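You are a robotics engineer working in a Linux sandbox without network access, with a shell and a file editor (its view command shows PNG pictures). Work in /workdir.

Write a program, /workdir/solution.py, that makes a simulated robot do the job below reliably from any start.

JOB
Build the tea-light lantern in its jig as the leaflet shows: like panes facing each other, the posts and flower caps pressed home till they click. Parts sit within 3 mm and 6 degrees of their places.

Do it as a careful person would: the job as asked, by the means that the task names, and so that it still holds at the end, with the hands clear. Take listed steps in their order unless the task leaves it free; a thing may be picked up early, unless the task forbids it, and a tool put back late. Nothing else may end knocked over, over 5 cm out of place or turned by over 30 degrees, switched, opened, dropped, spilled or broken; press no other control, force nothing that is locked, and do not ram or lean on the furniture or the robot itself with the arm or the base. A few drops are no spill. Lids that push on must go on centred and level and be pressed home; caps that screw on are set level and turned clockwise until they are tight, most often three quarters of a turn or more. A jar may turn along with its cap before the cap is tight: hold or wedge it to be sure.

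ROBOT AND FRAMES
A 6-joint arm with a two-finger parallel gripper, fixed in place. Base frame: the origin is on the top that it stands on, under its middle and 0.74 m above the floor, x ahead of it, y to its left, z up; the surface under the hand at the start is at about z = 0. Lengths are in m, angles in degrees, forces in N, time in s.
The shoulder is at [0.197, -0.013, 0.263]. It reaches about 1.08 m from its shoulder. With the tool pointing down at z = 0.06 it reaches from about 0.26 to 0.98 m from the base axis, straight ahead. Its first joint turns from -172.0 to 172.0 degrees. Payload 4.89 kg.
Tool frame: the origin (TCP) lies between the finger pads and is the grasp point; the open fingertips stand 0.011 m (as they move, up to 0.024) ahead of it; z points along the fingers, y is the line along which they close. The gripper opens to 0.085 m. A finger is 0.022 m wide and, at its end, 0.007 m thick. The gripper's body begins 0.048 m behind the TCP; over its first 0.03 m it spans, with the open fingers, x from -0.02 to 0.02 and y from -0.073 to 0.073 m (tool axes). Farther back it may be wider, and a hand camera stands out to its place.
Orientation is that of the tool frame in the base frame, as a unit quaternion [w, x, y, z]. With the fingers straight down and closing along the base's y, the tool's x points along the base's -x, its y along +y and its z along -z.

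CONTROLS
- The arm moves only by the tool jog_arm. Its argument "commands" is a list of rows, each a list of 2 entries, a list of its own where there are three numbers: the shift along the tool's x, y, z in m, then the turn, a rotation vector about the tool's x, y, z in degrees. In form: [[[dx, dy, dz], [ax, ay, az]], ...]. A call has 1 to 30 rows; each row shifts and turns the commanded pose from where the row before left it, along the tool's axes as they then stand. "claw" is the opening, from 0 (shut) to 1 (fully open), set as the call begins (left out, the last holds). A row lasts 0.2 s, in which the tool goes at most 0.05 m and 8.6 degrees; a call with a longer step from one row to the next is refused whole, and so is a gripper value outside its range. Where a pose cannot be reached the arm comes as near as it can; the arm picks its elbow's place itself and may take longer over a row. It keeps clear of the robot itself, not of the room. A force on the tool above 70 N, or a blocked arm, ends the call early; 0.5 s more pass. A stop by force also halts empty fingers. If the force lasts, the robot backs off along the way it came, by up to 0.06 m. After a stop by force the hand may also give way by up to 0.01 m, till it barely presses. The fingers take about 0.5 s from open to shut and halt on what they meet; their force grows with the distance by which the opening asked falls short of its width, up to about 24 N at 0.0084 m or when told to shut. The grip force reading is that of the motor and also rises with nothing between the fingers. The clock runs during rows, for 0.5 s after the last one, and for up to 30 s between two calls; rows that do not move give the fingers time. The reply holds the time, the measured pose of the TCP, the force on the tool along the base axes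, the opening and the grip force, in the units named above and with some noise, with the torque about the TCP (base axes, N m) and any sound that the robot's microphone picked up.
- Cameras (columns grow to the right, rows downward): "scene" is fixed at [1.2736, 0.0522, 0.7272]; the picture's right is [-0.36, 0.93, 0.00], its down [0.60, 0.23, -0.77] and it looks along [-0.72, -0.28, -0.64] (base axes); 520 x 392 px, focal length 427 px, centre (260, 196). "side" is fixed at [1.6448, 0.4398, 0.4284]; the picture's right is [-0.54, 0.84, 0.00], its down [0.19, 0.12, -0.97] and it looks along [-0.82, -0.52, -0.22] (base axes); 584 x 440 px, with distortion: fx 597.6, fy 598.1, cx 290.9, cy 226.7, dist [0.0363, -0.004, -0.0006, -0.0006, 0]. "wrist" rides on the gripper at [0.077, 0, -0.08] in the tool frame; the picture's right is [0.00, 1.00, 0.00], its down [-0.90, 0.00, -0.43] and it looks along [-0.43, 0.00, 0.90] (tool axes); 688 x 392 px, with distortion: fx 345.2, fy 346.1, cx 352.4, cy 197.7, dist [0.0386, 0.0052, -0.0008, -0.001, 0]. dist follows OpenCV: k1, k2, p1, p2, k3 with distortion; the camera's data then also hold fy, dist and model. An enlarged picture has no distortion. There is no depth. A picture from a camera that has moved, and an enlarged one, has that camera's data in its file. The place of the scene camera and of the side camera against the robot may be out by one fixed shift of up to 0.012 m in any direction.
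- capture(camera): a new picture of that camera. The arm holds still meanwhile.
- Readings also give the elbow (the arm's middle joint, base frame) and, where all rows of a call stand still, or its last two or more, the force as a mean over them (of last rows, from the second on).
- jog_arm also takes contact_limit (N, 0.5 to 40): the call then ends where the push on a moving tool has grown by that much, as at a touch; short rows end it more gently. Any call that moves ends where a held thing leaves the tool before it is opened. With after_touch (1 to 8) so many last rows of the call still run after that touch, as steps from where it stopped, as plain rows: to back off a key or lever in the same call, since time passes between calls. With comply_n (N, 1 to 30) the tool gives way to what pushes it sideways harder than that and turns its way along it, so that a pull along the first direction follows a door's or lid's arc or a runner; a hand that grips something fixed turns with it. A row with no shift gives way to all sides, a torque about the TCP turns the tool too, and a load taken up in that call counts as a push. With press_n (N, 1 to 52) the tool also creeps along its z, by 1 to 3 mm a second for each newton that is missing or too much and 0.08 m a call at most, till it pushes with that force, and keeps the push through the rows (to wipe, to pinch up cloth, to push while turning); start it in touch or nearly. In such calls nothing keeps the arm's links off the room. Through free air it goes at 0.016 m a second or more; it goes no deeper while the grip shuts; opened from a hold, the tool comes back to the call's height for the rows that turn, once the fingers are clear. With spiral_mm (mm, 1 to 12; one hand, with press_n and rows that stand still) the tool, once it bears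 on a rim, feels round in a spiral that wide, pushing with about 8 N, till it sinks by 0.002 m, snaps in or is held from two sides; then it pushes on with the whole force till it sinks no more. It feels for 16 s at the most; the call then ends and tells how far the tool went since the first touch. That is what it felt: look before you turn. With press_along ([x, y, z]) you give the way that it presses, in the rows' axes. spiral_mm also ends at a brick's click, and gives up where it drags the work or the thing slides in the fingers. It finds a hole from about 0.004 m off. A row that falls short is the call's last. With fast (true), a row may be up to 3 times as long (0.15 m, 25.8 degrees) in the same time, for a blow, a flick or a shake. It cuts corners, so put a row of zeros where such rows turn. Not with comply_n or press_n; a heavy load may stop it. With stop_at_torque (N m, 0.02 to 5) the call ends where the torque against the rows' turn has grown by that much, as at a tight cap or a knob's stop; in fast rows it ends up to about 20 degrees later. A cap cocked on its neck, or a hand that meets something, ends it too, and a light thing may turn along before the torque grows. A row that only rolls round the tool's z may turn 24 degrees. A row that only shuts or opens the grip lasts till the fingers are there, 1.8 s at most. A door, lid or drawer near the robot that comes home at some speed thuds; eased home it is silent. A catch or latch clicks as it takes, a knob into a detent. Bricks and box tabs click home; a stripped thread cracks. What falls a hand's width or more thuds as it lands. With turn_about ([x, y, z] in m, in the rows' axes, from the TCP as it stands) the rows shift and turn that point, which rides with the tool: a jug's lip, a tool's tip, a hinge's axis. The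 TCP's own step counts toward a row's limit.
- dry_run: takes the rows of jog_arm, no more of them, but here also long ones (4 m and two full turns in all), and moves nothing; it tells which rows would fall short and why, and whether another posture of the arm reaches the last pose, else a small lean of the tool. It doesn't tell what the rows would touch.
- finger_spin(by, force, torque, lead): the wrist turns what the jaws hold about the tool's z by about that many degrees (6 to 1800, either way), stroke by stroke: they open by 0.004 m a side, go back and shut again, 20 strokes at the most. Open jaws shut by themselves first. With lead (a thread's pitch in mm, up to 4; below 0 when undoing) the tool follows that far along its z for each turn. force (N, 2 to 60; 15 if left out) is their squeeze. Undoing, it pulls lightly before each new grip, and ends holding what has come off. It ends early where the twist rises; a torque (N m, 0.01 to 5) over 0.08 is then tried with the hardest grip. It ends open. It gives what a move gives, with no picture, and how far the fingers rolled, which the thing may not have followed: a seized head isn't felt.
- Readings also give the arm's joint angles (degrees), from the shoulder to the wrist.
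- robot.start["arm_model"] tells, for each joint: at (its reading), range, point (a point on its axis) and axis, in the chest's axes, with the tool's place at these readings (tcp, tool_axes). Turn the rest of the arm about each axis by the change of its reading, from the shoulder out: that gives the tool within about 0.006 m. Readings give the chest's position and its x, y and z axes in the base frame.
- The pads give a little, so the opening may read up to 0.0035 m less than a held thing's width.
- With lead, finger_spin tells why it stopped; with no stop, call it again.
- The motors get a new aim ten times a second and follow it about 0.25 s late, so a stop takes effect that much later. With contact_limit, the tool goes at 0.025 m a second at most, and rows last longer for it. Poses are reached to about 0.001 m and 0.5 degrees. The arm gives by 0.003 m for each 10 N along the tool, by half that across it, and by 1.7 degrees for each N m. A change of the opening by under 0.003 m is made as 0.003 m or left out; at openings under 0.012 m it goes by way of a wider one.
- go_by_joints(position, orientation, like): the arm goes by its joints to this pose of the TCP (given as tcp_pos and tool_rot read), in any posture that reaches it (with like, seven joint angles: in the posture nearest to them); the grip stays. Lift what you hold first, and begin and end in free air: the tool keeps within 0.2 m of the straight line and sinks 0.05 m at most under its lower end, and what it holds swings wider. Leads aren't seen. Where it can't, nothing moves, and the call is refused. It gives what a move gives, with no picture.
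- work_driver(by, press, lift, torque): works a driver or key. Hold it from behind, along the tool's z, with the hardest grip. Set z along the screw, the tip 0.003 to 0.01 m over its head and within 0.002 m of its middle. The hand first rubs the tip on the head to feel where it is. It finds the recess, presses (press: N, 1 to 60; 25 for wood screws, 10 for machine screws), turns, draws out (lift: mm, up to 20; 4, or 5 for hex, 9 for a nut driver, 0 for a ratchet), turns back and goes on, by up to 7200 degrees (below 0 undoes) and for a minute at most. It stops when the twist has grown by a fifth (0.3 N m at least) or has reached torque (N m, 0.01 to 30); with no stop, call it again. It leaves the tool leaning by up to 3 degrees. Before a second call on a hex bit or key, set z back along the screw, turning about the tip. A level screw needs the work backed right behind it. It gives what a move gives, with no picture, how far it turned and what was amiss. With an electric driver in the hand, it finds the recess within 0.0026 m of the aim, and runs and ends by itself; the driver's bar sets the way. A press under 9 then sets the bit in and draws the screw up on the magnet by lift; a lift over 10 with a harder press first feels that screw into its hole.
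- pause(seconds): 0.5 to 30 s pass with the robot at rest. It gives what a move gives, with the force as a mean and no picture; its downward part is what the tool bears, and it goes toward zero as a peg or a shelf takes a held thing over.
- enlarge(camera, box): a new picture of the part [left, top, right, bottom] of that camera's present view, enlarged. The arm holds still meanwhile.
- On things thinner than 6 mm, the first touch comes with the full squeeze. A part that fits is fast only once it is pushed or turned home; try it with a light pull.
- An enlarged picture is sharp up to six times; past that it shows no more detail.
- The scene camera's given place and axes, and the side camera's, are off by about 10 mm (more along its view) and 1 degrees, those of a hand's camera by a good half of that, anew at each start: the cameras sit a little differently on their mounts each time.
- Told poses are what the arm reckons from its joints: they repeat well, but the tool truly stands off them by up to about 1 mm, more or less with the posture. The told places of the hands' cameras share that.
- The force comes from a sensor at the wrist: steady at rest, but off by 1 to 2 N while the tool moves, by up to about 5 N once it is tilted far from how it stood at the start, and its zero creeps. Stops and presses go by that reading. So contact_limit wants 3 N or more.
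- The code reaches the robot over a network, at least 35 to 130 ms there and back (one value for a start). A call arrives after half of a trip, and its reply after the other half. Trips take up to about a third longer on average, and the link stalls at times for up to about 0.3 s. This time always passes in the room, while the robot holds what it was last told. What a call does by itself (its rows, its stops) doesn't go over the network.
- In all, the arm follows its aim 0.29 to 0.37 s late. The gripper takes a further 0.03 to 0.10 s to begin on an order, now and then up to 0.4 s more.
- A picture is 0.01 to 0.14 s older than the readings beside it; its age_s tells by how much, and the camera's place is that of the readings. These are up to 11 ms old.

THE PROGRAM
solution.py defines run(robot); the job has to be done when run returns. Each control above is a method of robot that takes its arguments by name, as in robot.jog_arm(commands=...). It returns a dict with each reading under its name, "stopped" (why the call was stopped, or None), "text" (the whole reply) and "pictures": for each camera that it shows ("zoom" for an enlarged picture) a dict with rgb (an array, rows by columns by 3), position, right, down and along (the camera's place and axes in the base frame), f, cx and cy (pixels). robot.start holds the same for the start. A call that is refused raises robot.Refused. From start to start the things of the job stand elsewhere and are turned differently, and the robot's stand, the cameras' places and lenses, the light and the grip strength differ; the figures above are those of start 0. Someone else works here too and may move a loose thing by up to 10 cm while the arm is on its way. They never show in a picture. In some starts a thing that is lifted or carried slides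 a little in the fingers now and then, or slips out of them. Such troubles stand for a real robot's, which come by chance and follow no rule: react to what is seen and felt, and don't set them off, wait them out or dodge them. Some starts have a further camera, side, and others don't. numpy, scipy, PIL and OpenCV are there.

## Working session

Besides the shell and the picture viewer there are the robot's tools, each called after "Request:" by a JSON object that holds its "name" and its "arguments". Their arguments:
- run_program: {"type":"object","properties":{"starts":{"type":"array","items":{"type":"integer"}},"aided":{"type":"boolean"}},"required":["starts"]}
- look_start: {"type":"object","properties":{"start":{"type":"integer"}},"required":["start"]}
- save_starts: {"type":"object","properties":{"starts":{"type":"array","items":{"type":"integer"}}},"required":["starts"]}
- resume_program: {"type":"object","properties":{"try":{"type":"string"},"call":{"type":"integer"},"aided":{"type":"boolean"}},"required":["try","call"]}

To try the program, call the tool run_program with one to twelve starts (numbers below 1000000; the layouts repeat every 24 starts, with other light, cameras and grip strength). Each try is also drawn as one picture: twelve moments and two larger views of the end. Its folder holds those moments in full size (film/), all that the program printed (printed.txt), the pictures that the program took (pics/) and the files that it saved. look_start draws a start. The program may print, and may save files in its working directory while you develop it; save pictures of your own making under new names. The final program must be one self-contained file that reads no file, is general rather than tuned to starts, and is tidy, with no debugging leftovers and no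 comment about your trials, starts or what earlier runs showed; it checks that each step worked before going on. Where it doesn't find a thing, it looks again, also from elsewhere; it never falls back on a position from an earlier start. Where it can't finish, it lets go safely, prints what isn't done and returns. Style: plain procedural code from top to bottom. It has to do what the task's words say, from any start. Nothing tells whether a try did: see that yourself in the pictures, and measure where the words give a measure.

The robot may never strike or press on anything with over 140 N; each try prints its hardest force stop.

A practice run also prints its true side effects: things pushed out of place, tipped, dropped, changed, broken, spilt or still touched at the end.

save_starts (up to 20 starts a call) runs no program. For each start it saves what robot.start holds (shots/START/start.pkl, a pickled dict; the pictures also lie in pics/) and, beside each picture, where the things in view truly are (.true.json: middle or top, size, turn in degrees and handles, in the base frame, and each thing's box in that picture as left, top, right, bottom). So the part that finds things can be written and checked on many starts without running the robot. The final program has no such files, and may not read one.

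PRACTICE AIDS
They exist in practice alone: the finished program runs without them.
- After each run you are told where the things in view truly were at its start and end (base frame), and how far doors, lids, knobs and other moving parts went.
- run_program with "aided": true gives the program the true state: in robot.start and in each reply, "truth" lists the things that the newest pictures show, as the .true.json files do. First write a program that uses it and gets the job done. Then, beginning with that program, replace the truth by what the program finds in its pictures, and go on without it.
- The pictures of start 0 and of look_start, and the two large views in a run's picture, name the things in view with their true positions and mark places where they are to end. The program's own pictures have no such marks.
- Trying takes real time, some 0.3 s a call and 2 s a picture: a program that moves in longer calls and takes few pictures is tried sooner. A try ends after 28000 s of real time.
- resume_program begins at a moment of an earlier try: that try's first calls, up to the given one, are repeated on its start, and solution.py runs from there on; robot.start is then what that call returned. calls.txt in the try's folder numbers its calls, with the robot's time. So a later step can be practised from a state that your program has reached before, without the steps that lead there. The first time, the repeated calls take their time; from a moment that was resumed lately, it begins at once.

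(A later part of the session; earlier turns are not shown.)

```bash
cd /workdir && cat src/10_base.py src/20_edges.py src/25_search.py
```

```text
"""Build the tea-light lantern: cup, tea light, posts, panes, roof frame and flower caps.

Things are found by their colours, measured by their edges with the wrist camera, measured again
in the hand, set in by feel, and looked at once more. Lengths are in m, angles in degrees.
"""
import cv2
import numpy as np
from scipy.ndimage import gaussian_filter1d
from scipy.optimize import least_squares
from scipy.spatial.transform import Rotation

UP = np.array([0.0, 0.0, 1.0])

# The arm: first joint's axis, shoulder height, link lengths and wrist offsets.
AXIS, SHOULDER_Z = np.array([0.06, 0.0, 0.0]), 0.263
UPPER_ARM, FOREARM, SIDE_OFFSET, WRIST_LINK, TOOL_LENGTH = 0.425, 0.392, 0.134, 0.100, 0.242
FULL_OPENING = 0.0852

# Its base plate and its mast as boxes: a point, half length, half width, bottom and top.
BODY = [((0, -0.035, 0), (0.152, 0.185, 0, 0.098)), ((-0.1, -0.18, 0), (0.036, 0.036, 0, 1.5))]

# The wrist camera's nominal place, and its right, down and along axes, in the tool frame.
LENS_AT = np.array([0.077, 0.0, -0.079])
LENS_AXES = Rotation.from_matrix(np.array([[0, 1, 0], [-0.9028, 0, -0.43], [-0.43, 0, 0.9028]]).T).as_matrix()

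now = {}      # the robot, its readings, its aim, its load, and the trail of the part that is on its way
known = {}    # the poses of the things that have been found
seen_in = {}  # the wrist picture in which each of them was last found
waiting = {}  # for each kind of part, the places in its stand that are still filled
built = []    # the parts that are set in


class Trouble(Exception):
    """A step has not worked."""


# ---------------------------------------------------------------- poses (4 x 4 matrices)

def pose(position=(0, 0, 0), turn=(0, 0, 0)):
    """The pose at a position with a rotation vector; of several rows, as many poses."""
    T = np.zeros(np.broadcast(position, turn).shape[:-1] + (4, 4))
    T[..., :3, :3], T[..., :3, 3], T[..., 3, 3] = Rotation.from_rotvec(turn, degrees=True).as_matrix(), position, 1
    return T


def spin(yaw):
    return pose(turn=yaw * UP)


def shifted(T, shift):
    moved = T.copy()
    moved[:3, 3] += shift
    return moved


def raised(T, height):
    return shifted(T, height * UP)


def inverse(T):
    return np.linalg.inv(T)


def carry(T, points):
    origin = T[:3, 3] if T.ndim == 2 else T[:, None, :3, 3]
    return np.asarray(points, float) @ T[..., :3, :3].swapaxes(-1, -2) + origin


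def turn_of(T):
    return Rotation.from_matrix(T[:3, :3]).as_rotvec(degrees=True)


def gap(A, B):
    return np.linalg.norm(A[:3, 3] - B[:3, 3])


def angle_between(A, B):
    return np.linalg.norm(turn_of(inverse(A) @ B))


def wrap(angle):
    return (angle + 180) % 360 - 180


def hand(position, heading, tilt=0.0):
    """Fingers down and the camera facing the heading; tilt swings the fingertips that way and lowers the camera."""
    return pose(position, heading * UP) @ pose(turn=(0, 180 - tilt, 0))


def grid(*axes):
    return np.stack(np.meshgrid(*axes, indexing="ij"), -1).reshape(-1, len(axes)).astype(float)


def copies(points, places):
    return (np.reshape(places, (-1, 1, 3)) + points).reshape(-1, 3)


# ---------------------------------------------------------------- moving the tool

def read(reply):
    w, x, y, z = reply["tool_rot"]
    now["at"] = pose(reply["tcp_pos"], Rotation.from_quat([x, y, z, w]).as_rotvec(degrees=True))
    now["width"] = reply["gripper_width"]
    now["clicked"] = now.get("clicked") or any(word in str(reply.get("heard")) for word in ("snap", "click"))
    return reply


def line(A, B, step=0.045):
    turn = turn_of(inverse(A) @ B)
    count = int(max(1, np.ceil(gap(A, B) / step), np.ceil(np.linalg.norm(turn) / 8.3)))
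    return [shifted(A @ pose(turn=turn * k), (B - A)[:3, 3] * k) for k in np.arange(1, count + 1) / count]


def rows_through(poses):
    changes = [inverse(A) @ B for A, B in zip([now["aim"]] + poses, poses)]
    return [[T[:3, 3].tolist(), turn_of(T).tolist()] for T in changes]


def move(*poses, step=0.045, rest=0, opening=None, **options):
    """Take the tool through these poses, then stand still for some rows. Tells if it was stopped."""
    ends = (now["aim"], *poses)
    rows = rows_through([T for A, B in zip(ends, poses) for T in line(A, B, step)]) + [[[0, 0, 0], [0, 0, 0]]] * rest
    if opening is not None:
        options["claw"] = min(1.0, opening / FULL_OPENING)
    for first in range(0, len(rows), 30):
        stopped = read(now["robot"].jog_arm(commands=rows[first:first + 30], **options))["stopped"]
        if stopped:
            break
    on_aim = not stopped and gap(ends[-1], now["at"]) < 0.0008 and angle_between(ends[-1], now["at"]) < 0.5
    now["aim"] = ends[-1] if on_aim else now["at"]
    if now["load"]:
        now["trail"][1:] = [now["at"][:3, 3]]
        if "left the tool" in str(stopped) or now["width"] < 0.001:
            now["load"] = None
            raise Trouble("it slipped out of the fingers")
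    return bool(stopped)


def fingertip(opening):
    """How far the fingertips stand ahead of the TCP at an opening."""
    return np.interp(opening, [0, 0.02, 0.032, 0.047, 0.06, 0.072, 0.085],
                     [0.0238, 0.0237, 0.023, 0.0215, 0.019, 0.016, 0.011])


# ---------------------------------------------------------------- pictures

def view_of(picture, tool=None):
    """A picture with its camera's told pose; for the wrist camera, with the tool's pose too."""
    view = dict(picture, told=pose(picture["position"]))
    view["told"][:3, :3] = Rotation.from_matrix(np.c_[picture["right"], picture["down"], picture["along"]]).as_matrix()
    if tool is not None:
        view["tool"] = pose(tool[:3, 3])
        view["tool"][:3, :3] = view["told"][:3, :3] @ LENS_AXES.T
    return view


def lens(view, mount=None):
    """The pose of a view's camera; mount is how the wrist camera sits off its nominal place."""
    if "tool" not in view:
        return view["told"]
    T = pose(LENS_AT)
    T[:3, :3] = LENS_AXES
    return view["tool"] @ T @ (now["mount"] if mount is None else mount)


def project(view, points, camera=None):
    d = carry(inverse(lens(view) if camera is None else camera), points)
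    depth = np.maximum(d[..., 2], 1e-3)
    x, y = d[..., 0] / depth, d[..., 1] / depth
    if "dist" in view:
        k1, k2, p1, p2, k3 = view["dist"]
        r = np.minimum(x * x + y * y, 4.0)
        g = 1 + r * (k1 + r * (k2 + r * k3))
        x, y = x * g + 2 * p1 * x * y + p2 * (r + 2 * x * x), y * g + p1 * (r + 2 * y * y) + 2 * p2 * x * y
    return np.stack([view["f"] * x + view["cx"] - 0.5, view.get("fy", view["f"]) * y + view["cy"] - 0.5], -1)


def in_picture(view, pixels):
    return np.all((pixels > 3) & (pixels < np.array(view["rgb"].shape[1::-1]) - 4), -1)


def snap(around=None, margin=0.008):
    """A wrist picture, enlarged round these points if any are given."""
    robot = now["robot"]
    if around is not None:
        frame = dict(now["frame"], tool=now["at"])
        pixels = project(frame, around)
        pad = margin * frame["f"] / np.linalg.norm(np.mean(around, 0) - lens(frame)[:3, 3])
        size = np.array(frame["rgb"].shape[1::-1], float)
        low, high = pixels.min(0) - pad, pixels.max(0) + pad
        half = size * np.clip(((high - low) / size).max(), 1 / 6, 1) / 2
        if half[0] < 0.45 * size[0]:
            middle = np.clip((low + high) / 2, half + 0.01, size - half - 0.01)
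            reply = robot.enlarge(camera="wrist", box=[*(middle - half).tolist(), *(middle + half).tolist()])
            return view_of(reply["pictures"]["zoom"], now["at"])
    now["frame"] = robot.capture(camera="wrist")["pictures"]["wrist"]
    return view_of(now["frame"], now["at"])


# ---------------------------------------------------------------- measuring things by their edges
# A row of an edge model is a point on an edge, the edge's direction, the way out across it, two
# directions that must face the camera (or zeros), and the colour that falls off on the way out.

BRIGHT, WARM, YELLOW, ANY = np.array([[0.4, 0.4, 0.2], [1.0, -0.6, -0.4], [0.4, 0.6, -0.7], [0, 0, 0]])
PINK, ORANGE, BLUE = np.array([[1.0, -1.0, 0.0], [0.8, -0.5, -0.6], [-0.6, -0.3, 0.9]])
ALWAYS, SIDE_SEEN, SIDE_HIDDEN = 0, 1, -1


def edge(start, end, out, colour, count=8, facing=(0, 0, 0), also_facing=(0, 0, 0)):
    start, end = np.array([start, end], float)
    along = (end - start) / np.linalg.norm(end - start)
    points = start + np.outer((np.arange(count) + 0.5) / count, end - start)
    return np.c_[points, np.tile(np.r_[along, out, facing, also_facing, colour], (count, 1))]


def oblong(middle, half_x, half_y, colour, count=8, when=ALWAYS, part=0.8):
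    rows = []
    for out in np.array([[1, 0, 0], [0, 1, 0], [-1, 0, 0], [0, -1, 0]]):
        centre = middle + out * [half_x, half_y, 0]
        reach = np.cross(UP, out) * [half_x, half_y, 0] * part
        rows.append(edge(centre - reach, centre + reach, out, colour, count, when * out))
    return np.vstack(rows)


def box_outline(middle, halves, colour):
    """The edges of a box where a face that is seen meets one that is hidden."""
    rows, faces = [], np.vstack([np.eye(3), -np.eye(3)])
    for seen in faces:
        for hidden in faces:
            centre, reach = middle + (seen + hidden) * halves, 0.85 * np.cross(seen, hidden) * halves
            if np.linalg.norm(reach) > 0.01:
                rows.append(edge(centre - reach, centre + reach, hidden, colour, 12, seen, -hidden))
    return np.vstack(rows)


def circle(middle, radius, colour, count=32, when=ALWAYS):
    angle = (np.arange(count) + 0.5) * 2 * np.pi / count
    out = np.c_[np.cos(angle), np.sin(angle), 0 * angle]
    return np.c_[middle + radius * out, np.cross(UP, out), out, when * out, 0 * out, np.tile(colour, (count, 1))]


def placed(T, model):
    turned = (model[:, 3:15].reshape(-1, 3) @ T[:3, :3].T).reshape(-1, 12)
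    return np.c_[carry(T, model[:, :3]), turned, model[:, 15:]]


def all_round(model, turn=90):
    both = np.vstack([model, placed(np.diag([1.0, -1, 1, 1]), model)])
    return np.vstack([placed(spin(yaw), both) for yaw in range(0, 360, turn)])


def shown(view, camera, model):
    """The rows of a model that face the camera: their pixels, the way out across them, and the pixels per m."""
    points = model[:, :3]
    sight = camera[:3, 3] - points
    pixels = project(view, points, camera)
    along, out = (project(view, points + 1e-4 * model[:, k:k + 3], camera) - pixels for k in (3, 6))
    across = along[:, ::-1] * [1, -1] / (np.linalg.norm(along, axis=1, keepdims=True) + 1e-12)
    across *= np.where(np.sum(across * out, 1, keepdims=True) < 0, -1, 1)
    facing = np.minimum(np.sum(model[:, 9:12] * sight, 1), np.sum(model[:, 12:15] * sight, 1)) >= 0
    rows = np.flatnonzero(facing & in_picture(view, pixels))
    return rows, pixels[rows], across[rows], view["f"] / np.median(np.abs(sight @ camera[:3, 2]))


def contrast(fall, colours):
    """How strongly falls of red, green and blue (last axis) show edges of these colours."""
    return np.where(colours.any(-1), np.sum(fall * colours, -1), 0.6 * np.linalg.norm(fall, axis=-1))


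def find_edges(view, camera, model, reach):
    """Where a model's edges show within reach of their places: the rows found, their pixels and
    normals, the pixels per m, and how many rows ought to show."""
    rows, pixels, across, scale = shown(view, camera, model)
    if not len(rows):
        return rows, pixels, across, scale, 0
    width = np.clip(reach * scale, 2.0, 60.0)
    steps = np.arange(-width - 2, width + 2.01, 0.5)
    image, each, along = view["rgb"].astype(np.float32), np.arange(len(rows)), across[:, ::-1] * [1, -1]
    profile = np.mean([cv2.remap(image, np.float32((pixels + k * along)[:, None] + steps[:, None] * across[:, None]),
                                 None, cv2.INTER_LINEAR, borderMode=cv2.BORDER_REPLICATE) for k in range(-2, 3)], 0)
    slope = contrast(-2 * gaussian_filter1d(profile, 2.0, axis=1, order=1), model[rows, None, 15:])
    best = (slope * (1 - 0.4 * (steps / width) ** 2))[:, 4:-4].argmax(1) + 4
    for _ in range(2):
        before, peak, after = (slope[each, best + k] for k in (-1, 0, 1))
        best = np.clip(best + (after > peak) - (before > peak), 1, len(steps) - 2)
    before, peak, after = (slope[each, best + k] for k in (-1, 0, 1))
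    offset = steps[best] + 0.25 * (before - after) / np.minimum(before - 2 * peak + after, -1e-6)
    clear = (peak > 1.5) & (peak >= before) & (peak >= after)
    return rows[clear], (pixels + offset[:, None] * across)[clear], across[clear], scale, len(rows)


def change(values):
    """The pose of three shifts in mm and three turns."""
    return pose(values[..., :3] / 1000, values[..., 3:6])


def scan(view, model, T, tries, grain):
    """Of these changes of a pose, which lie about a grain apart, how well each shows the edges."""
    rows, _, across, scale = shown(view, lens(view), placed(T, model))
    pixels = project(view, carry(T @ change(tries), model[rows, :3]))
    image = cv2.GaussianBlur(view["rgb"].astype(np.float32), (0, 0), max(0.7, 0.3 * grain * scale))
    last = np.array(image.shape[1::-1]) - 1
    aside = max(1, 0.5 * grain * scale) * across
    inside, outside = (np.clip(np.rint(there), 0, last).astype(int) for there in (pixels - aside, pixels + aside))
    fall = image[inside[..., 1], inside[..., 0]] - image[outside[..., 1], outside[..., 0]]
    return np.tanh(np.maximum(contrast(fall, model[rows, 15:]), 0) / 15).sum(1) / max(1, len(rows))


def rough_fits(views, model, T, spans):
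    """For each view, the change of a pose within these spans at which the edges show best, and its grain.
    The views have to agree unless the mount is in doubt too."""
    levers = [np.linalg.norm(np.delete(model[:, :3], axis, 1), axis=1).max() for axis in range(3)]
    for grain in np.arange(0.001, 0.01, 0.0005):
        steps = np.r_[[1000 * grain] * 3, np.degrees(grain / np.array(levers))]
        if np.prod(2 * (spans[:6] // steps) + 1) < 6000:
            break
    tries = grid(*(step * np.arange(-(span // step), span // step + 1) for span, step in zip(spans, steps)))
    evidence = np.array([scan(view, model, T, tries, grain) for view in views])
    if len(spans) == 6:
        evidence[:] = evidence.mean(0)
    return tries[np.argmax(evidence - 0.015 * np.sum((tries / np.maximum(spans[:6], 1e-6)) ** 2, 1), 1)], grain


def fit(views, model, T, spans):
    """Lay an edge model on the views. spans are how far its pose may be off along (mm) and about its
    own axes; six more of them fit the wrist camera's mount too. Gives the pose, the share of the
    edges that lie where it puts them, and the mount."""
    spans = np.array(spans, float)
    starts, grain = rough_fits(views, model, T, spans)
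    values, free = np.r_[np.mean(starts, 0), np.zeros(6)], np.flatnonzero(spans)

    def varied(amounts):
        values[free] = amounts
        return T @ change(values[:6]), now["mount"] @ change(values[6:])

    def misses(amounts):
        moved, mount = varied(amounts)
        parts = []
        for view, (rows, pixels, across, scale, _) in zip(views, found):
            expected = project(view, carry(moved, model[rows, :3]), lens(view, mount))
            parts.append(np.sum((expected - pixels) * across, 1) / scale * 1000)
        return np.concatenate(parts + [np.repeat(0.1 * amounts / spans[free], 50)])

    guesses, mount = [T @ change(start) for start in starts], now["mount"]
    for reach in np.geomspace(1.3 * grain, 0.0007, 3):
        found = [find_edges(view, lens(view, mount), placed(guessed, model), reach)
                 for view, guessed in zip(views, guesses)]
        if sum(len(rows) for rows, *_ in found) < 8:
            return T, 0.0, now["mount"]
        result = least_squares(misses, values[free], loss="cauchy", f_scale=200 * reach, xtol=1e-3, ftol=1e-4)
        moved, mount = varied(result.x)
        guesses = [moved] * len(views)
    limit = np.concatenate([np.full(len(rows), max(0.25 * min(2, len(views)), 600 / scale))
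                            for rows, _, _, scale, _ in found])
    return moved, np.sum(np.abs(result.fun[:len(limit)]) < limit) / sum(count for *_, count in found), mount


def measure(model, T, spans):
    """Take a close picture and lay a model on it. Gives its pose, the share of its edges that show, and the view."""
    view = snap(carry(T, model[:, :3]), 0.003 + max(spans[:3]) / 1000)
    return *fit([view], model, T, spans)[:2], view


# ---------------------------------------------------------------- finding things by their colours
# A colour is the mean and spread of log red/green, log blue/green and log brightness, each taken
# against the table's own. A look is a list of patches: the colours that some points may (or may not) show.

COLOURS = {"table": ((0.00, 0.00, 0.00), (0.10, 0.08, 0.35)), "dark": ((0.57, -0.22, -0.50), (0.10, 0.08, 0.28)),
           "wood": ((0.44, -0.29, 0.15), (0.07, 0.09, 0.25)), "post": ((0.58, -0.39, -0.15), (0.07, 0.09, 0.35)),
           "brass": ((0.56, -1.00, -0.35), (0.11, 0.28, 0.55)), "pink": ((0.66, 0.09, 0.27), (0.13, 0.07, 0.30)),
           "orange": ((0.82, -0.70, -0.05), (0.12, 0.20, 0.35)), "blue": ((-0.10, 0.45, -0.25), (0.16, 0.17, 0.40)),
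           "white": ((0.31, 0.00, 0.35), (0.06, 0.06, 0.25)), "red": ((1.20, 0.10, -0.20), (0.30, 0.14, 0.45)),
           "gleam": ((0.30, -0.46, 0.36), (0.05, 0.16, 0.20)), "robot": ((0.26, 0.01, -0.80), (0.06, 0.06, 0.40))}


def table_colour(camera, shade):
    """The table's colour in a picture. The wall and the fingers may look greenish too, but less so."""
    if camera not in now["table"]:
        neutral = shade[np.abs(shade[..., 1]) < 0.18]
        now["table"][camera] = np.median(neutral[neutral[:, 0] < np.percentile(neutral[:, 0], 10) + 0.12], 0)
    table = np.all(np.abs(shade - now["table"][camera])[..., :2] < 0.1, -1)
    if table.mean() > 0.02:
        now["table"][camera] = np.median(shade[table], 0)
    return now["table"][camera]


def colour_maps(view):
    """For each colour, how surely each pixel shows it. The panes' colours are spread, as they show edge-on."""
    if "maps" not in view:
        red, green, blue = np.moveaxis(np.log(cv2.GaussianBlur(view["rgb"].astype(np.float32), (0, 0), 0.6) + 10), 2, 0)
        shade = np.stack([red - green, blue - green, (red + green + blue) / 3], -1)
        shade -= table_colour("wrist" if "tool" in view else "scene", shade)
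        odds = {name: (1 + np.sum(((shade - mean) / spread) ** 2, -1) / 6) ** -4.5
                for name, (mean, spread) in COLOURS.items()}
        total = sum(odds.values()) + 0.003
        view["maps"] = {name: np.float32(odds[name] / total) for name in odds}
        for name in ("orange", "blue"):
            view["maps"][name] = cv2.dilate(view["maps"][name], np.ones((5, 5)))
    return view["maps"]


def likeness(view, look, poses):
    """How well a thing at each of these poses would match the view, from 0 to 1."""
    maps, camera = colour_maps(view), lens(view)
    score = np.ones(len(poses))
    for colours, points in look:
        alive = np.flatnonzero(score > 0.02)
        chance = np.minimum(1, sum(maps[name] for name in colours.split() if name != "not"))
        chance = np.pad(1 - chance if colours.startswith("not") else chance, 1, constant_values=0.2)
        pixels = np.rint(project(view, carry(poses[alive], points), camera))
        columns, rows = np.clip(pixels + 1, 0, np.array(chance.shape[::-1]) - 1).astype(int).T
        score[alive] *= chance[rows, columns].mean(0)
    return np.where(score > 0.02, score, 0) ** (1 / len(look))


def visible(view, look, T):
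    """The share of a look that is in the picture and not behind the robot."""
    pixels = project(view, carry(T, np.vstack([points for _, points in look])))
    columns, rows = np.rint(pixels[in_picture(view, pixels)]).astype(int).T
    return np.sum(colour_maps(view)["robot"][rows, columns] < 0.5) / len(pixels)


def search(view, look, period, near, radius, taken, step=0.008):
    """The best match of a look on the table, within a radius of a point and away from the poses
    that are taken: its pose and its likeness."""
    def scores(look, places):
        return likeness(view, look, pose(places * [1, 1, 0], places * UP))

    across = np.arange(-radius, radius + step / 2, step)
    spots = grid(across, across, [0])
    spots = spots[np.linalg.norm(spots, axis=1) <= radius] + [*near[:2], 0]
    for T in taken:
        spots = spots[np.linalg.norm(spots - T[:3, 3], axis=1) > 0.1]
    spots = spots[scores([(look[0][0], look[0][1][:1])], spots) > 0.3]
    if not len(spots):
        return np.eye(4), 0.0
    places = copies(grid([0], [0], np.arange(0, period or 1, 10)), spots)
    rough = scores([(colours, points[::1 + len(points) // 12]) for colours, points in look], places)
    places = places[np.argsort(-rough)[:100]]
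    for keep, shrink in ((12, 2), (4, 4), (2, 8), (1, 16)):
        places = places[np.argsort(-scores(look, places))[:keep]]
        moves = grid([-1, 0, 1], [-1, 0, 1], [-1, 0, 1] if period else [0]) * [step, step, 10] / shrink
        places = copies(np.vstack([moves, 2 * moves]), places)
    fine = scores(look, places)
    x, y, yaw = places[fine >= fine.max() - 0.002].mean(0)
    return pose((x, y, 0), yaw * UP), fine.max()


def likeness_in_all(views, look, poses):
    return np.prod([0.1 + 0.9 * likeness(view, look, poses) for view in views], 0) ** (1 / len(views))


def search_in_space(views, look, attitudes, near, vacant):
    """The best few poses of a look in several views: at vacant places round a point, and leaning away
    from one of these attitudes by up to 60 degrees."""
    def scores(poses):
        upright = np.max(poses[:, 2, :3] @ attitudes[:, 2, :3].T, 1) > 0.5
        return likeness_in_all(views, look, poses) * upright * vacant(poses)

    colours, points = look[0]
    across, dice, count = np.arange(-0.18, 0.18, 0.005), np.random.default_rng(0), 45000
    spots = grid(near[0] + across, near[1] + across, np.arange(0.002, 0.16, 0.005))
    weights = likeness_in_all(views, [(colours, np.zeros((1, 3)))], pose(spots)) ** 6 / (spots[:, 2] + 0.02)
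    poses = (pose(dice.choice(spots, count, p=weights / weights.sum()), dice.normal(0, 8, (count, 3)))
             @ pose(turn=dice.uniform(0, 360, (count, 1)) * UP) @ dice.choice(attitudes, count)
             @ pose(-dice.choice(points, count)))
    poses = poses[np.argsort(~vacant(poses))[:count // 3]]
    poses = poses[np.argsort(-scores(poses))[:80]]
    scales = [1000 * np.abs(points).max()] * 3 + [40] * 3
    for spread in np.geomspace(0.4, 0.02, 20):
        moves = dice.normal(size=(30, 6)) * scales * np.linspace(0, spread, 30)[:, None]
        tries = poses[:, None] @ change(moves)
        poses = tries[np.arange(len(poses)), scores(tries.reshape(-1, 4, 4)).reshape(len(poses), -1).argmax(1)]
    best = []
    for T in poses[np.argsort(-scores(poses))]:
        if all(gap(T, other) > 0.01 for other in best):
            best.append(T)
    return best[:6]


def ring(radius, z, count=16):
    return circle(z * UP, radius, ANY, count)[:, :3]


def disc(radius, z):
    return np.vstack([z * UP, ring(radius / 2, z, 7), ring(radius, z)])


def outline(half_x, half_y, z):
    return oblong(z * UP, half_x, half_y, ANY, 11, part=1.0)[:, :3]
```

```bash
cd /workdir && cat src/30_models.py src/40_plan.py
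```

```text
# ---------------------------------------------------------------- the parts
# A part's frame lies in the middle of its underside, a post's at its shoulder. The frames of the
# foot, the stands and the leaflet lie on the table, the leaflet's under its lower edge.

FOOT_TOP, PITCH, POST_HEIGHT, PEG_TIP = 0.027, 0.048, 0.098, 0.107
CORNERS = PITCH * np.array([[1, 1, 0], [-1, 1, 0], [-1, -1, 0], [1, -1, 0]])
SHEET, FACE = pose(turn=(63.2, 0, 0)), pose((0, 0, 0.048), (90, 0, 0))

RING_EDGES = np.vstack([circle(0.0312 * UP, 0.0229, -YELLOW), circle(0.0312 * UP, 0.0271, YELLOW)])
SOCKET_EDGES = oblong(FOOT_TOP * UP, 0.0061, 0.0061, -BRIGHT, 5)
CUP_EDGES = np.vstack([circle(0.011 * UP, 0.0225, YELLOW, 48), circle(0.011 * UP, 0.0207, -BRIGHT, 32)])
CUP_BOTTOM_EDGES = np.vstack([circle(0 * UP, 0.02105, BRIGHT, 40), circle(0.0013 * UP, 0.0219, YELLOW, 40)])
LIGHT_EDGES = circle(0.016 * UP, 0.0183, PINK, 48)
LIGHT_BOTTOM_EDGES = circle(0.0005 * UP, 0.0187, ANY, 48)
CAP_EDGES = circle(0.0065 * UP, 0.01255, (0, -0.5, 1), 40)
CAP_BOTTOM_EDGES = circle(0 * UP, 0.0153, YELLOW, 40)
RIB_EDGES = all_round(np.vstack([
    edge((0.009, 0.0045, POST_HEIGHT), (0.009, 0.0085, POST_HEIGHT), (1, 0, 0), ANY, 3, UP),
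    edge((0.004, 0.0045, POST_HEIGHT), (0.004, 0.0085, POST_HEIGHT), (-1, 0, 0), BRIGHT, 4, UP)]))
POST_EDGES = np.vstack([RIB_EDGES, all_round(np.vstack([
    edge((0.009, 0.009, 0.003), (0.009, 0.009, 0.09), (0, 1, 0), ANY, 8, (1, 0, 0)),
    edge((0.009, 0.0022, 0.003), (0.009, 0.0022, 0.088), (0, -1, 0), BRIGHT, 6, (1, 0, 0)),
    edge((0.009, 0.0022, 0.094), (0.009, 0.004, POST_HEIGHT), (0, -1, 0), BRIGHT, 4, (1, 0, 0)),
    edge((0.009, 0.0066, 0), (0.009, 0.0082, 0), -UP, ANY, 8, (1, 0, 0))]))])
TENON_EDGES = all_round(np.vstack([
    edge((0.006, 0.006, -0.011), (0.006, 0.006, -0.002), (0, 1, 0), ANY, 5, (1, 0, 0)),
    edge((0.006, 0, -0.012), (0.006, 0.005, -0.012), -UP, ANY, 5, (1, 0, 0))]))
TIP_EDGES = all_round(np.vstack([
    edge((0.0045, 0, 0), (0.0045, 0.0016, 0), -UP, BRIGHT, 4, (1, 0, 0)),
    edge((0.0058, 0, 0), (0.0058, 0.0016, 0), -UP, -BRIGHT, 3, (1, 0, 0)),
    edge((0.009, 0.003, 0), (0.009, 0.0082, 0), -UP, ANY, 8, (1, 0, 0)),
    edge((0.006, 0, -0.0111), (0.006, 0.0015, -0.0111), -UP, ANY, 3, (1, 0, 0)),
    edge((0.009, 0.009, 0.001), (0.009, 0.009, 0.008), (0, 1, 0), ANY, 6, (1, 0, 0)),
    edge((0.009, 0.0021, 0.002), (0.009, 0.0021, 0.008), (0, -1, 0), BRIGHT, 6, (1, 0, 0))]))
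ROOF_EDGES = np.vstack([
    oblong(0.012 * UP, 0.066, 0.066, ANY, 10, SIDE_HIDDEN), oblong(0 * UP, 0.066, 0.066, ANY, 10, SIDE_SEEN),
    oblong(0.012 * UP, 0.036, 0.036, ANY, 10, SIDE_SEEN), oblong(0 * UP, 0.036, 0.036, ANY, 10, SIDE_HIDDEN),
    *(circle(corner + 0.0195 * UP, 0.0128, BRIGHT, 20) for corner in CORNERS)])

# size: half length, half width, bottom and top.  turn: after how many degrees it fits again.
# width: between the pads.  sides: where along its y it may be held.  low: the fingertips' height on it.
# inset: how far up the pads its middle lies.  hover, lift: what clears it, and what clears its neighbours.
# entry: how high over its seat it begins to go in.  short: how far over its seat it may be let go.
# play: how far off its seat it may look at the end.  press: the height of its top, if it has to click.
# waiting, held, seated: how far it may be off in each state, along (mm) and about its own axes.
PARTS = {
    "cup": dict(
        edges=CUP_EDGES, size=(0.0225, 0.0225, 0, 0.011), turn=15, width=0.045, sides=[0],
        low=0.003, inset=0.005, hover=0.033, lift=0.04, entry=0.0042, short=0.003, play=0.0025, press=None,
        waiting=(8, 8, 0, 0, 0, 0), held=(2, 1, 6, 5, 15, 0), seated=(8, 8, 0, 0, 0, 0)),
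    "tea light": dict(
        edges=LIGHT_EDGES, size=(0.019, 0.019, 0, 0.016), turn=15, width=0.038, sides=[0],
        low=0.005, inset=0.005, hover=0.036, lift=0.04, entry=0.009, short=0.007, play=0.0028, press=None,
        waiting=(8, 8, 0, 0, 0, 0), held=(2, 1, 6, 5, 15, 0), seated=(8, 8, 0, 0, 0, 0)),
    "post": dict(
        edges=POST_EDGES, size=(0.009, 0.009, -0.012, PEG_TIP), turn=90, width=0.018, sides=[0],
        low=0.061, inset=0.02, hover=0.071, lift=0.13, entry=0.012, short=0.004, play=0.002, press=PEG_TIP,
        waiting=(6, 6, 0, 0, 0, 5), held=(0.5, 0.9, 45, 0.4, 7, 1), seated=(8, 8, 0, 0, 0, 0)),
    "pane": dict(
        size=(0.0425, 0.0015, 0, 0.096), turn=180, width=0.003, sides=[0],
        low=0.06, inset=0.02, hover=0.061, lift=0.11, entry=PEG_TIP, short=0.012, play=0.002, press=None,
        waiting=(6, 6, 0, 2.5, 0, 5), held=(0.5, 0.5, 40, 0.3, 0.5, 0.5), seated=(0, 8, 0, 0, 0, 1.5)),
    "roof frame": dict(
        edges=ROOF_EDGES, size=(0.066, 0.066, 0, 0.012), turn=90, width=0.03, sides=[-0.051, 0.051],
        low=0.002, inset=0.005, hover=0.035, lift=0.04, entry=0.009, short=0.004, play=0.0018, press=None,
        waiting=(6, 6, 0, 0, 0, 4), held=(2, 1, 6, 5, 3, 0.5), seated=(8, 8, 0, 0, 0, 0)),
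    "cap": dict(
        edges=CAP_EDGES, size=(0.016, 0.016, 0, 0.006), turn=15, width=0.031, sides=[0],
        low=-0.005, inset=0.005, hover=0.036, lift=0.03, entry=0.005, short=0.008, play=0.002, press=0.006,
        waiting=(6, 6, 0, 0, 0, 0), held=(0.3, 0.5, 8, 15, 5, 0), seated=(8, 8, 0, 0, 0, 0))}

# The jig's plate, its fences and the foot in it, as boxes.
JIG = [(0.093, 0.093, 0, 0.009), (0.081, 0.045, 0, 0.021), (0.045, 0.081, 0, 0.021), (0.067, 0.067, 0, FOOT_TOP)]

# The stands' half length, half width and height, and the places of the parts in them.
STANDS = {"post": (0.11, 0.03, 0.020), "pane": (0.115, 0.052, 0.026), "cap": (0.105, 0.03, 0.016)}
SLOTS = {"post": grid(0.055 * np.arange(-1.5, 2), [0], [0.020]),
         "pane": grid([-0.0575, 0.0575], [-0.0285, 0.0285], [0.006]),
         "cap": grid(0.052 * np.arange(-1.5, 2), [0], [0.023])}

# The jig is screwed to a table in a corner. From the jig, facing the leaflet: the wall behind, the
# wall to the right, and the strip at the back where odds and ends stand, as boxes.
SURROUNDINGS = [((0, 1.45, 0), (3, 1, -1, 3)), ((1.78, 0, 0), (1, 3, -1, 3)), ((0, 0.4, 0), (0.8, 0.07, 0, 0.2))]


def pane_edges(colour):
    """The edges of a pane seen end on: in its stand, in the fingers, and between the posts."""
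    top = all_round(edge((0, 0.0015, 0.096), (0.04, 0.0015, 0.096), (0, 1, 0), colour, 7), 180)
    sides, whole_sides = (
        all_round(edge((0.0425, 0.0015, z), (0.0425, 0.0015, 0.094), (0, 1, 0), colour, count, (1, 0, 0)), 180)
        for z, count in ((0.025, 8), (0.002, 12)))
    *end, bottom = (edge((-0.0425, -0.0006, z), (-0.0425, 0.0006, z), (-1, 0, 0), shade, 10, (facing, 0, 0))
                    for z, shade, facing in ((0.096, ANY, -1), (0.096, colour, 1), (0, colour, -1)))
    held = np.vstack([top, whole_sides, *end, bottom])
    return dict(edges=np.vstack([top, sides, *end, placed(spin(180), np.vstack(end))]),
                held_edges=held[held[:, 0] < 0], seated_edges=top,
                outline=box_outline(0.048 * UP, (0.0425, 0.0015, 0.048), colour))


def part_at(kind, seat, **details):
    return dict(PARTS[kind], kind=kind, seat=seat, **details)


# The leaflet's steps, with each part's seat in the foot's frame.
STEPS = ([part_at("cup", pose(FOOT_TOP * UP)), part_at("tea light", pose((FOOT_TOP + 0.002) * UP))]
         + [part_at("post", pose(corner + FOOT_TOP * UP)) for corner in CORNERS]
         + [part_at("pane", spin(yaw) @ pose((0, PITCH, FOOT_TOP)), colour=name, **pane_edges(colour))
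            for name, colour, yaws in (("orange", ORANGE, (0, 180)), ("blue", BLUE, (90, 270))) for yaw in yaws]
         + [part_at("roof frame", pose((FOOT_TOP + POST_HEIGHT) * UP))]
         + [part_at("cap", pose(corner + (FOOT_TOP + POST_HEIGHT + 0.016) * UP)) for corner in CORNERS])


def middle_of(part):
    return np.mean(part["size"][2:]) * UP


def look_of(name):
    """The look of a thing or of its stand, and after how many degrees it looks the same again."""
    if name == "foot":
        return [("dark", np.vstack([disc(0.014, FOOT_TOP), outline(0.035, 0.035, FOOT_TOP)])),
                ("dark", outline(0.062, 0.062, FOOT_TOP)), ("wood", outline(0.087, 0.087, 0.009)),
                ("table", outline(0.106, 0.106, 0.004))], 90
    if name == "leaflet":
        return [("white", carry(SHEET, grid([0, -0.2, -0.1, 0.1, 0.2], [0.004, 0.01], [0]))),
                ("white", carry(SHEET, grid(np.linspace(-0.2, 0.2, 9), np.linspace(0.01, 0.29, 7), [0]))),
                ("white", carry(SHEET, grid([-0.204, 0.204], np.linspace(0.01, 0.29, 9), [0]))),
                ("table wood", grid(np.linspace(-0.2, 0.2, 11), [-0.012], [0])),
                ("table", grid([-0.225, 0.225], [0, 0.02], [0]))], 360
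    if name == "cup":
        return [("brass gleam", disc(0.019, 0.008)), ("table wood", ring(0.029, 0.006))], 0
    if name == "tea light":
        return [("pink", disc(0.0155, 0.016)), ("table wood", ring(0.028, 0.010))], 0
    if name == "roof frame":
        return [("table", np.vstack([0.012 * UP, outline(0.027, 0.027, 0.008)])), ("dark", outline(0.04, 0.04, 0.012)),
                ("dark", outline(0.063, 0.063, 0.012)), ("wood post", copies(disc(0.009, 0.021), CORNERS)),
                ("table", outline(0.075, 0.075, 0.006))], 90
    half_x, half_y, top = STANDS[name]
    colours, points = {"post": ("post dark", grid([-0.005, 0.005], [-0.005, 0.005], [0.035, 0.065, 0.09])),
                       "pane": ("orange blue", grid([-0.038, 0.038], [0], [0.03, 0.05, 0.07, 0.09])),
                       "cap": ("white red pink", disc(0.009, 0.006))}[name]
    overhang = colours if name == "pane" else ""
    return [("wood " + colours, np.vstack([top * UP, outline(half_x - 0.012, half_y - 0.012, top)])),
            (colours, copies(points, waiting[name])),
            ("wood " + overhang, outline(half_x - 0.004, half_y - 0.004, top)),
            ("table " + overhang, outline(half_x + 0.010, half_y + 0.010, top / 2))], 360


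def lies_of(part):
    """The ways that a part may lie after a fall: its attitudes, its look, its edges and their spans,
    and the turns about its y that leave it looking much the same."""
    kind, upright, overturned, spans = part["kind"], [(0, 0, 0)], [(180, 0, 0)], (4, 4, 4, 12, 12, 0)
    if kind == "cup":
        return [(attitudes, [("brass gleam", disc(0.019, 0.005)), ("brass gleam", ring(0.02, z)),
                             ("not brass gleam", ring(0.026, 0.002 + 0.6 * z))], edges, spans, [0])
                for attitudes, z, edges in ((upright, 0.011, CUP_EDGES), (overturned, 0, CUP_BOTTOM_EDGES))]
    if kind == "tea light":
        return [(attitudes, [(colours, disc(0.016, z)), ("not " + colours, ring(0.021, z))], edges, spans, [0])
                for attitudes, colours, z, edges in ((upright, "pink", 0.016, LIGHT_EDGES),
                                                     (overturned, "white robot", 0, LIGHT_BOTTOM_EDGES))]
    if kind == "roof frame":
        around = [("not dark", outline(0.027, 0.027, 0.008)), ("not dark", outline(0.073, 0.073, 0.006))]
        return [(upright, look_of(kind)[0][1:4] + around, ROOF_EDGES, (4, 4, 5, 5, 5, 4), [0])]
    if kind == "cap":
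        flower = [("white red pink", disc(0.0105, 0.0065)), ("red pink", disc(0.004, 0.0065)),
                  ("not white red pink", ring(0.0145, 0.004))]
        hollow = [("brass gleam", disc(0.01, 0.004)), ("brass gleam orange", ring(0.0135, 0.001)),
                  ("not brass gleam orange", ring(0.018, 0.001))]
        return [(upright, flower, CAP_EDGES, (3, 3, 3, 20, 20, 0), [0]),
                (overturned, hollow, CAP_BOTTOM_EDGES, (3, 3, 3, 20, 20, 0), [0])]
    if kind == "post":
        along = grid([0], [0], np.linspace(0.003, 0.095, 8))
        dull, lit = ([(inside + " dark", grid([0], [0], np.linspace(-0.009, 0.103, 15))),
                      (inside, copies(grid([-0.0065, 0.0065], [-0.0065, 0.0065], [0]), along)),
                      (outside, copies(ring(0.017, 0, 4), along)), (outside, grid([0], [0], [-0.017, 0.112]))]
                     for inside, outside in (("post", "not post"), ("post wood", "not post wood dark")))
        edges, spans, lying = np.vstack([POST_EDGES, TENON_EDGES]), (3, 3, 6, 4, 4, 30), [(0, 90, 0)]
        return [(upright, dull, edges, spans, [0, 0]), (lying, dull, edges, spans, [0, 180, 180]),
                (lying, lit, edges, spans, [0, 180, 180])]
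    colour = part["colour"]
    return [(upright + [(0, 90, 0), (90, 0, 0)], [(colour, carry(FACE, outline(0.039, 0.0445, 0))),
                                                  ("not " + colour, carry(FACE, outline(0.048, 0.0535, 0))),
                                                  ("not " + colour, carry(FACE, ring(0.023, 0)))],
             part["outline"], (5, 5, 5, 6, 6, 6), [0, 90, 90])]


def edges_of(name):
    """The edges of a loose thing or of its stand."""
    if name not in STANDS:
        return PARTS[name]["edges"]
    half_x, half_y, top = STANDS[name]
    return np.vstack([oblong(top * UP, half_x, half_y, WARM, 12, SIDE_HIDDEN),
                      oblong(0 * UP, half_x, half_y, WARM, 12, SIDE_SEEN)])


def lantern_edges():
    """The edges that show the foot's pose at the present stage."""
    kinds = [part["kind"] for part in built]
    if "roof frame" in kinds:
        return placed(built[kinds.index("roof frame")]["seat"], ROOF_EDGES)
    return np.vstack([RING_EDGES] + [placed(pose(corner + FOOT_TOP * UP), RIB_EDGES) if k < kinds.count("post")
                                     else placed(pose(corner), SOCKET_EDGES) for k, corner in enumerate(CORNERS)])


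# ---------------------------------------------------------------- choosing poses and ways

def posture(T):
    """For a tool pose: the first and last joints, the stretch from shoulder to wrist, and the arm's links as balls."""
    wrist = T[:3, 3] - TOOL_LENGTH * T[:3, 2]
    x, y, _ = wrist - AXIS
    swing = np.arctan2(y, x) - np.arcsin(min(1.0, SIDE_OFFSET / np.hypot(x, y)))
    out, left = np.array([np.cos(swing), np.sin(swing), 0]), np.array([-np.sin(swing), np.cos(swing), 0])
    link = np.cross(T[:3, 2], left)
    link /= np.linalg.norm(link)
    knuckle = wrist - WRIST_LINK * link
    ahead, above = (knuckle - AXIS) @ out, knuckle[2] - SHOULDER_Z
    stretch = np.hypot(ahead, above) * np.sign(ahead)
    roll = np.arctan2(np.cross(link, -T[:3, 0]) @ T[:3, 2], -link @ T[:3, 0])
    bend = np.arccos(np.clip((stretch ** 2 + UPPER_ARM ** 2 - FOREARM ** 2) / (2 * stretch * UPPER_ARM), -1, 1))
    rise = np.arctan2(above, ahead) + bend
    elbow = AXIS + SHOULDER_Z * UP + UPPER_ARM * (np.cos(rise) * out + np.sin(rise) * UP)
    links = np.vstack([wrist, knuckle, np.linspace(knuckle - SIDE_OFFSET * left, elbow, 9), elbow + 0.15 * left])
    return np.degrees(swing), np.degrees(roll), stretch, np.c_[links, [0.06] * 11 + [0.08]]


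def hand_balls(opening, load=None):
    """Fingers, gripper, camera and any load (a part and its pose) as balls in the tool frame: x, y, z, radius."""
    finger = [(0.007, 0.0035, 0.004, 0.004), (0.007, 0.004, 0.012, 0.004), (0.005, 0.006, 0.021, 0.006),
              (0.005, 0.007, 0.032, 0.007), (0.004, 0.016, 0.052, 0.015)]
    balls = [(x * sx, (opening / 2 + y) * sy, fingertip(opening) - back, radius)
             for x, y, back, radius in finger for sx in (-1, 1) for sy in (-1, 1)]
    balls += [(0, (0.04 + opening / 6) * sy, -0.06, 0.022) for sy in (-1, 1)]
    balls += [(0, 0, -back, 0.042) for back in (0.09, 0.13, 0.17)] + [(0.078, 0, -0.093, 0.03)]
    if load:
        half_x, half_y, bottom, top = load[0]["size"]
        corners = carry(load[1], grid(np.linspace(-half_x, half_x, 5), np.linspace(-half_y, half_y, 5), [bottom, top]))
        balls += np.c_[corners, np.zeros(len(corners))].tolist()
    return np.array(balls)


def lowest(T, balls):
    return (carry(T, balls[:, :3])[:, 2] - balls[:, 3]).min()


def parts_in_place():
    """The kinds and poses of the parts that are built in or waiting."""
    return ([(part["kind"], known["foot"] @ part["seat"]) for part in built]
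            + [(kind, known[kind] @ pose(slot)) for kind in PARTS if kind in known for slot in waiting[kind]])


def facing_leaflet(T):
    """The pose of the square foot, turned so that its y points towards the leaflet."""
    return max((T @ spin(yaw) for yaw in range(0, 360, 90)), key=lambda T: (inverse(T) @ known["leaflet"])[1, 3])


def walls_known():
    return "foot" in known and "leaflet" in known


def things(but=None):
    """What stands on the table as poses and sizes, leaving out a part at this pose."""
    boxes = []
    for name, T in known.items():
        if name == "foot":
            boxes += [(T, size) for size in JIG]
        elif name == "leaflet":
            boxes += [(T @ SHEET @ pose((0, 0.15, 0)), (0.225, 0.16, -0.02, 0.008)),
                      (T @ pose((0, 0.14, 0)), (0.22, 0.06, 0, 0.14))]
        elif name in STANDS:
            boxes.append((T, (*STANDS[name][:2], 0, STANDS[name][2])))
    return boxes + [(T, PARTS[kind]["size"]) for kind, T in parts_in_place() if but is None or gap(T, but) > 0.001]


def obstacles(but=None):
    """The table, the robot's stand, the walls and the things as boxes (inverse poses, half sizes)."""
    boxes = [(np.eye(4), (3, 3, -1, 0))] + [(pose(middle), size) for middle, size in BODY]
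    if walls_known():
        table = facing_leaflet(known["foot"])
        boxes += [(table @ pose(middle), size) for middle, size in SURROUNDINGS]
    boxes += things(but)
    return (np.array([inverse(T @ pose((low + high) / 2 * UP)) for T, (_, _, low, high) in boxes]),
            np.array([(x, y, (high - low) / 2) for _, (x, y, low, high) in boxes]))


def distances(points, boxes):
    """How far each point (columns) lies outside each box (rows)."""
    frames, halves = boxes
    outside = np.abs(carry(frames, points)) - halves[:, None]
    return np.linalg.norm(np.maximum(outside, 0), axis=2) + np.minimum(outside.max(2), 0)


def room(T, balls, boxes):
    """The distance from each box to the hand and the arm at a tool pose."""
    balls = np.vstack([np.c_[carry(T, balls[:, :3]), balls[:, 3]], posture(T)[3]])
    return (distances(balls[:, :3], boxes) - balls[:, 3]).min(1)


def strain(T):
    """What a tool pose costs for being near the arm's limits; infinite if it is out of reach."""
    swing, roll, stretch, _ = posture(T)
    ahead, across = (T[:3, 3] - AXIS) @ spin(swing)[:3, 0], T[:3, 2] @ spin(swing)[:3, 1]
    in_range = 0.17 < stretch < 0.808 and abs(roll) < 172 and abs(swing) < 125
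    clear_of_itself = ahead > 0.16 and across > -0.8 and T[2, 2] < -0.4
    if not (in_range and clear_of_itself):
        return np.inf
    return max(0, stretch - 0.77, 0.22 - stretch) * 50 + max(0, abs(roll) - 150) / 40


def cost(T, balls, boxes):
    """What a tool pose costs for strain, for crowding, and for the wrist's turn from where it is now."""
    total = strain(T)
    if total < np.inf:
        free = room(T, balls, boxes)
        total += np.inf if free.min() < 0.0005 else 4 * np.sum(np.maximum(0, 1 - free / 0.02) ** 2)
    return total + abs(posture(T)[1] - posture(now["aim"])[1]) / 400


def squeeze(poses, balls, boxes, allowed):
    """By how much the hand comes nearer to a box than allowed, on the straight lines between these poses."""
    points = np.array([carry(T, balls[:, :3]) for T in poses])
    sweeps = [np.linspace(a, b, 2 + int(np.abs(b - a).max() / 0.01)) for a, b in zip(points, points[1:])]
    free = distances(np.vstack(sweeps).reshape(-1, 3), boxes).reshape(len(allowed), -1, len(balls)) - balls[:, 3]
    return max(0, (allowed - free.min((1, 2))).max())


def way_out(T, balls, boxes):
    """Draw a tool pose back along the fingers until nothing overhangs the hand. Gives it, and any squeeze left."""
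    allowed, ways = np.minimum(0.006, room(T, balls, boxes)) - 0.001, []
    for back in (0, 0.025, 0.05, 0.075):
        out = T @ pose(-back * UP)
        ways.append((out, squeeze([T, out, raised(out, 0.13)], balls, boxes, allowed)))
        if not ways[-1][1]:
            break
    return min(ways, key=lambda way: way[1])


def cost_from_above(T, balls, boxes):
    """The cost of a tool pose that is reached from above."""
    total = cost(raised(T, 0.002), balls, boxes)
    if total < np.inf:
        out, tight = way_out(raised(T, 0.002), balls, boxes)
        if tight or min(room(within_reach(raised(out, z)), balls, boxes).min() for z in (0.05, 0.15)) < 0.002:
            return np.inf
    return total


def easiest(choices):
    """The choice (cost, ...) that costs least, without its cost."""
    best = min(choices, key=lambda choice: choice[0], default=[np.inf])
    if best[0] == np.inf:
        raise Trouble("the hand has no room or reach for it")
    return best[1:]


def within_reach(T):
    """The pose, drawn in or pushed out until the arm reaches it."""
    out = (T[:3, 3] - AXIS) * [1, 1, 0]
    for _ in range(20):
        stretch = posture(T)[2]
        if 0.17 < stretch < 0.808:
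            break
        T = shifted(T, out / np.linalg.norm(out) * (0.01 if stretch < 0.5 else -0.01))
    return T


def arc(A, B, bulge):
    """A way round the base that keeps the last joint inside its range, and swings out by the bulge."""
    def terms(T):
        x, y, z = T[:3, 3] - AXIS
        heading = np.degrees(np.arctan2(-T[0, 1], T[1, 1]))
        swing, roll, _, _ = posture(T)
        rest = turn_of(inverse(hand((0, 0, 0), heading)) @ T)
        return np.array([np.arctan2(y, x), np.hypot(x, y), z, swing - roll + wrap(heading - swing + roll), *rest])

    def between(k):
        bearing, radius, z, heading, *rest = a + (b - a) * k
        radius += bulge * np.sin(np.pi * k)
        return hand(AXIS + [radius * np.cos(bearing), radius * np.sin(bearing), z], heading) @ pose(turn=rest)

    a, b = terms(A), terms(B)
    length = np.linalg.norm((b - a)[:3] * [max(a[1], b[1]), 1, 1]) + 2 * bulge
    count = int(max(1, np.ceil(length / 0.04), np.ceil(np.linalg.norm((b - a)[3:]) / 8)))
    return [within_reach(between(k)) for k in np.arange(1, count + 1) / count]


def can_follow(way):
    """Ask the arm about a way on which the tool tilts so far that it might meet the robot itself."""
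    if all(T[2, 2] < -0.75 for T in way):
        return True
    return "fall short" not in now["robot"].dry_run(commands=rows_through(way[::-1 - len(way) // 30][::-1]))["text"]


def way_to(goal, balls):
    """The lowest way to a pose that keeps well clear of everything, or else the least crowded one, if any.
    Longer ways pass above all the parts."""
    ends, boxes, crowded = (now["aim"], goal), obstacles(), []
    at_ends = [room(T, balls, boxes) for T in ends]
    allowed = np.minimum(0.005, np.minimum(*at_ends)) - 0.003
    first, last = (way_out(T, balls, boxes)[0] for T in ends)
    far = np.hypot(*(goal - ends[0])[:2, 3]) > 0.12
    for height, bulge in grid(np.arange(0.17 if far else 0.05, 0.5, 0.04), [0, 0.08]):
        A, B = (within_reach(raised(T, max(0, height - lowest(T, balls)))) for T in (first, last))
        way = line(ends[0], first) + line(first, A) + arc(A, B, bulge) + line(B, last) + line(last, goal)
        way = [T for before, T in zip([ends[0]] + way, way) if not np.allclose(before, T, atol=1e-5)]
        free = np.array([room(T, balls, boxes) for T in way + [goal]])
        wish = [np.minimum(*(there + 0.2 * gap(T, end) for end, there in zip(ends, at_ends))) for T in way + [goal]]
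        lack = (np.minimum(wish, 0.025) - free).max()
        if np.all(free > allowed) and not squeeze([ends[0], *way, goal], balls, boxes, allowed) and can_follow(way):
            if lack < 0.003:
                return way
            crowded.append((lack, way))
    return easiest(crowded)[0] if crowded else None


def easiest_goal(choices, balls):
    """Of the cheaper of these choices (cost, pose), the first to which there is a way, if any."""
    for price, T in sorted(choices, key=lambda choice: choice[0])[:12]:
        if price < np.inf and way_to(T, balls) is not None:
            return T
    return None


def travel(goal, opening=None):
    """Go to a pose through free air, warily while the walls are not known, and come to rest there.
    If something is in the way, what was seen is in doubt."""
    way = way_to(goal, hand_balls(max(now["width"], opening or 0), now["load"]))
    if way is None:
        raise Trouble("the arm has no free way")
    wariness = {} if walls_known() else {"contact_limit": 12}
    if move(*way, rest=4, opening=opening, **wariness) or gap(goal, now["at"]) > 0.012:
        seen_in.clear()
        move(within_reach(raised(now["at"], 0.03)), step=0.01)
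        raise Trouble("the arm did not get where it was sent")
```

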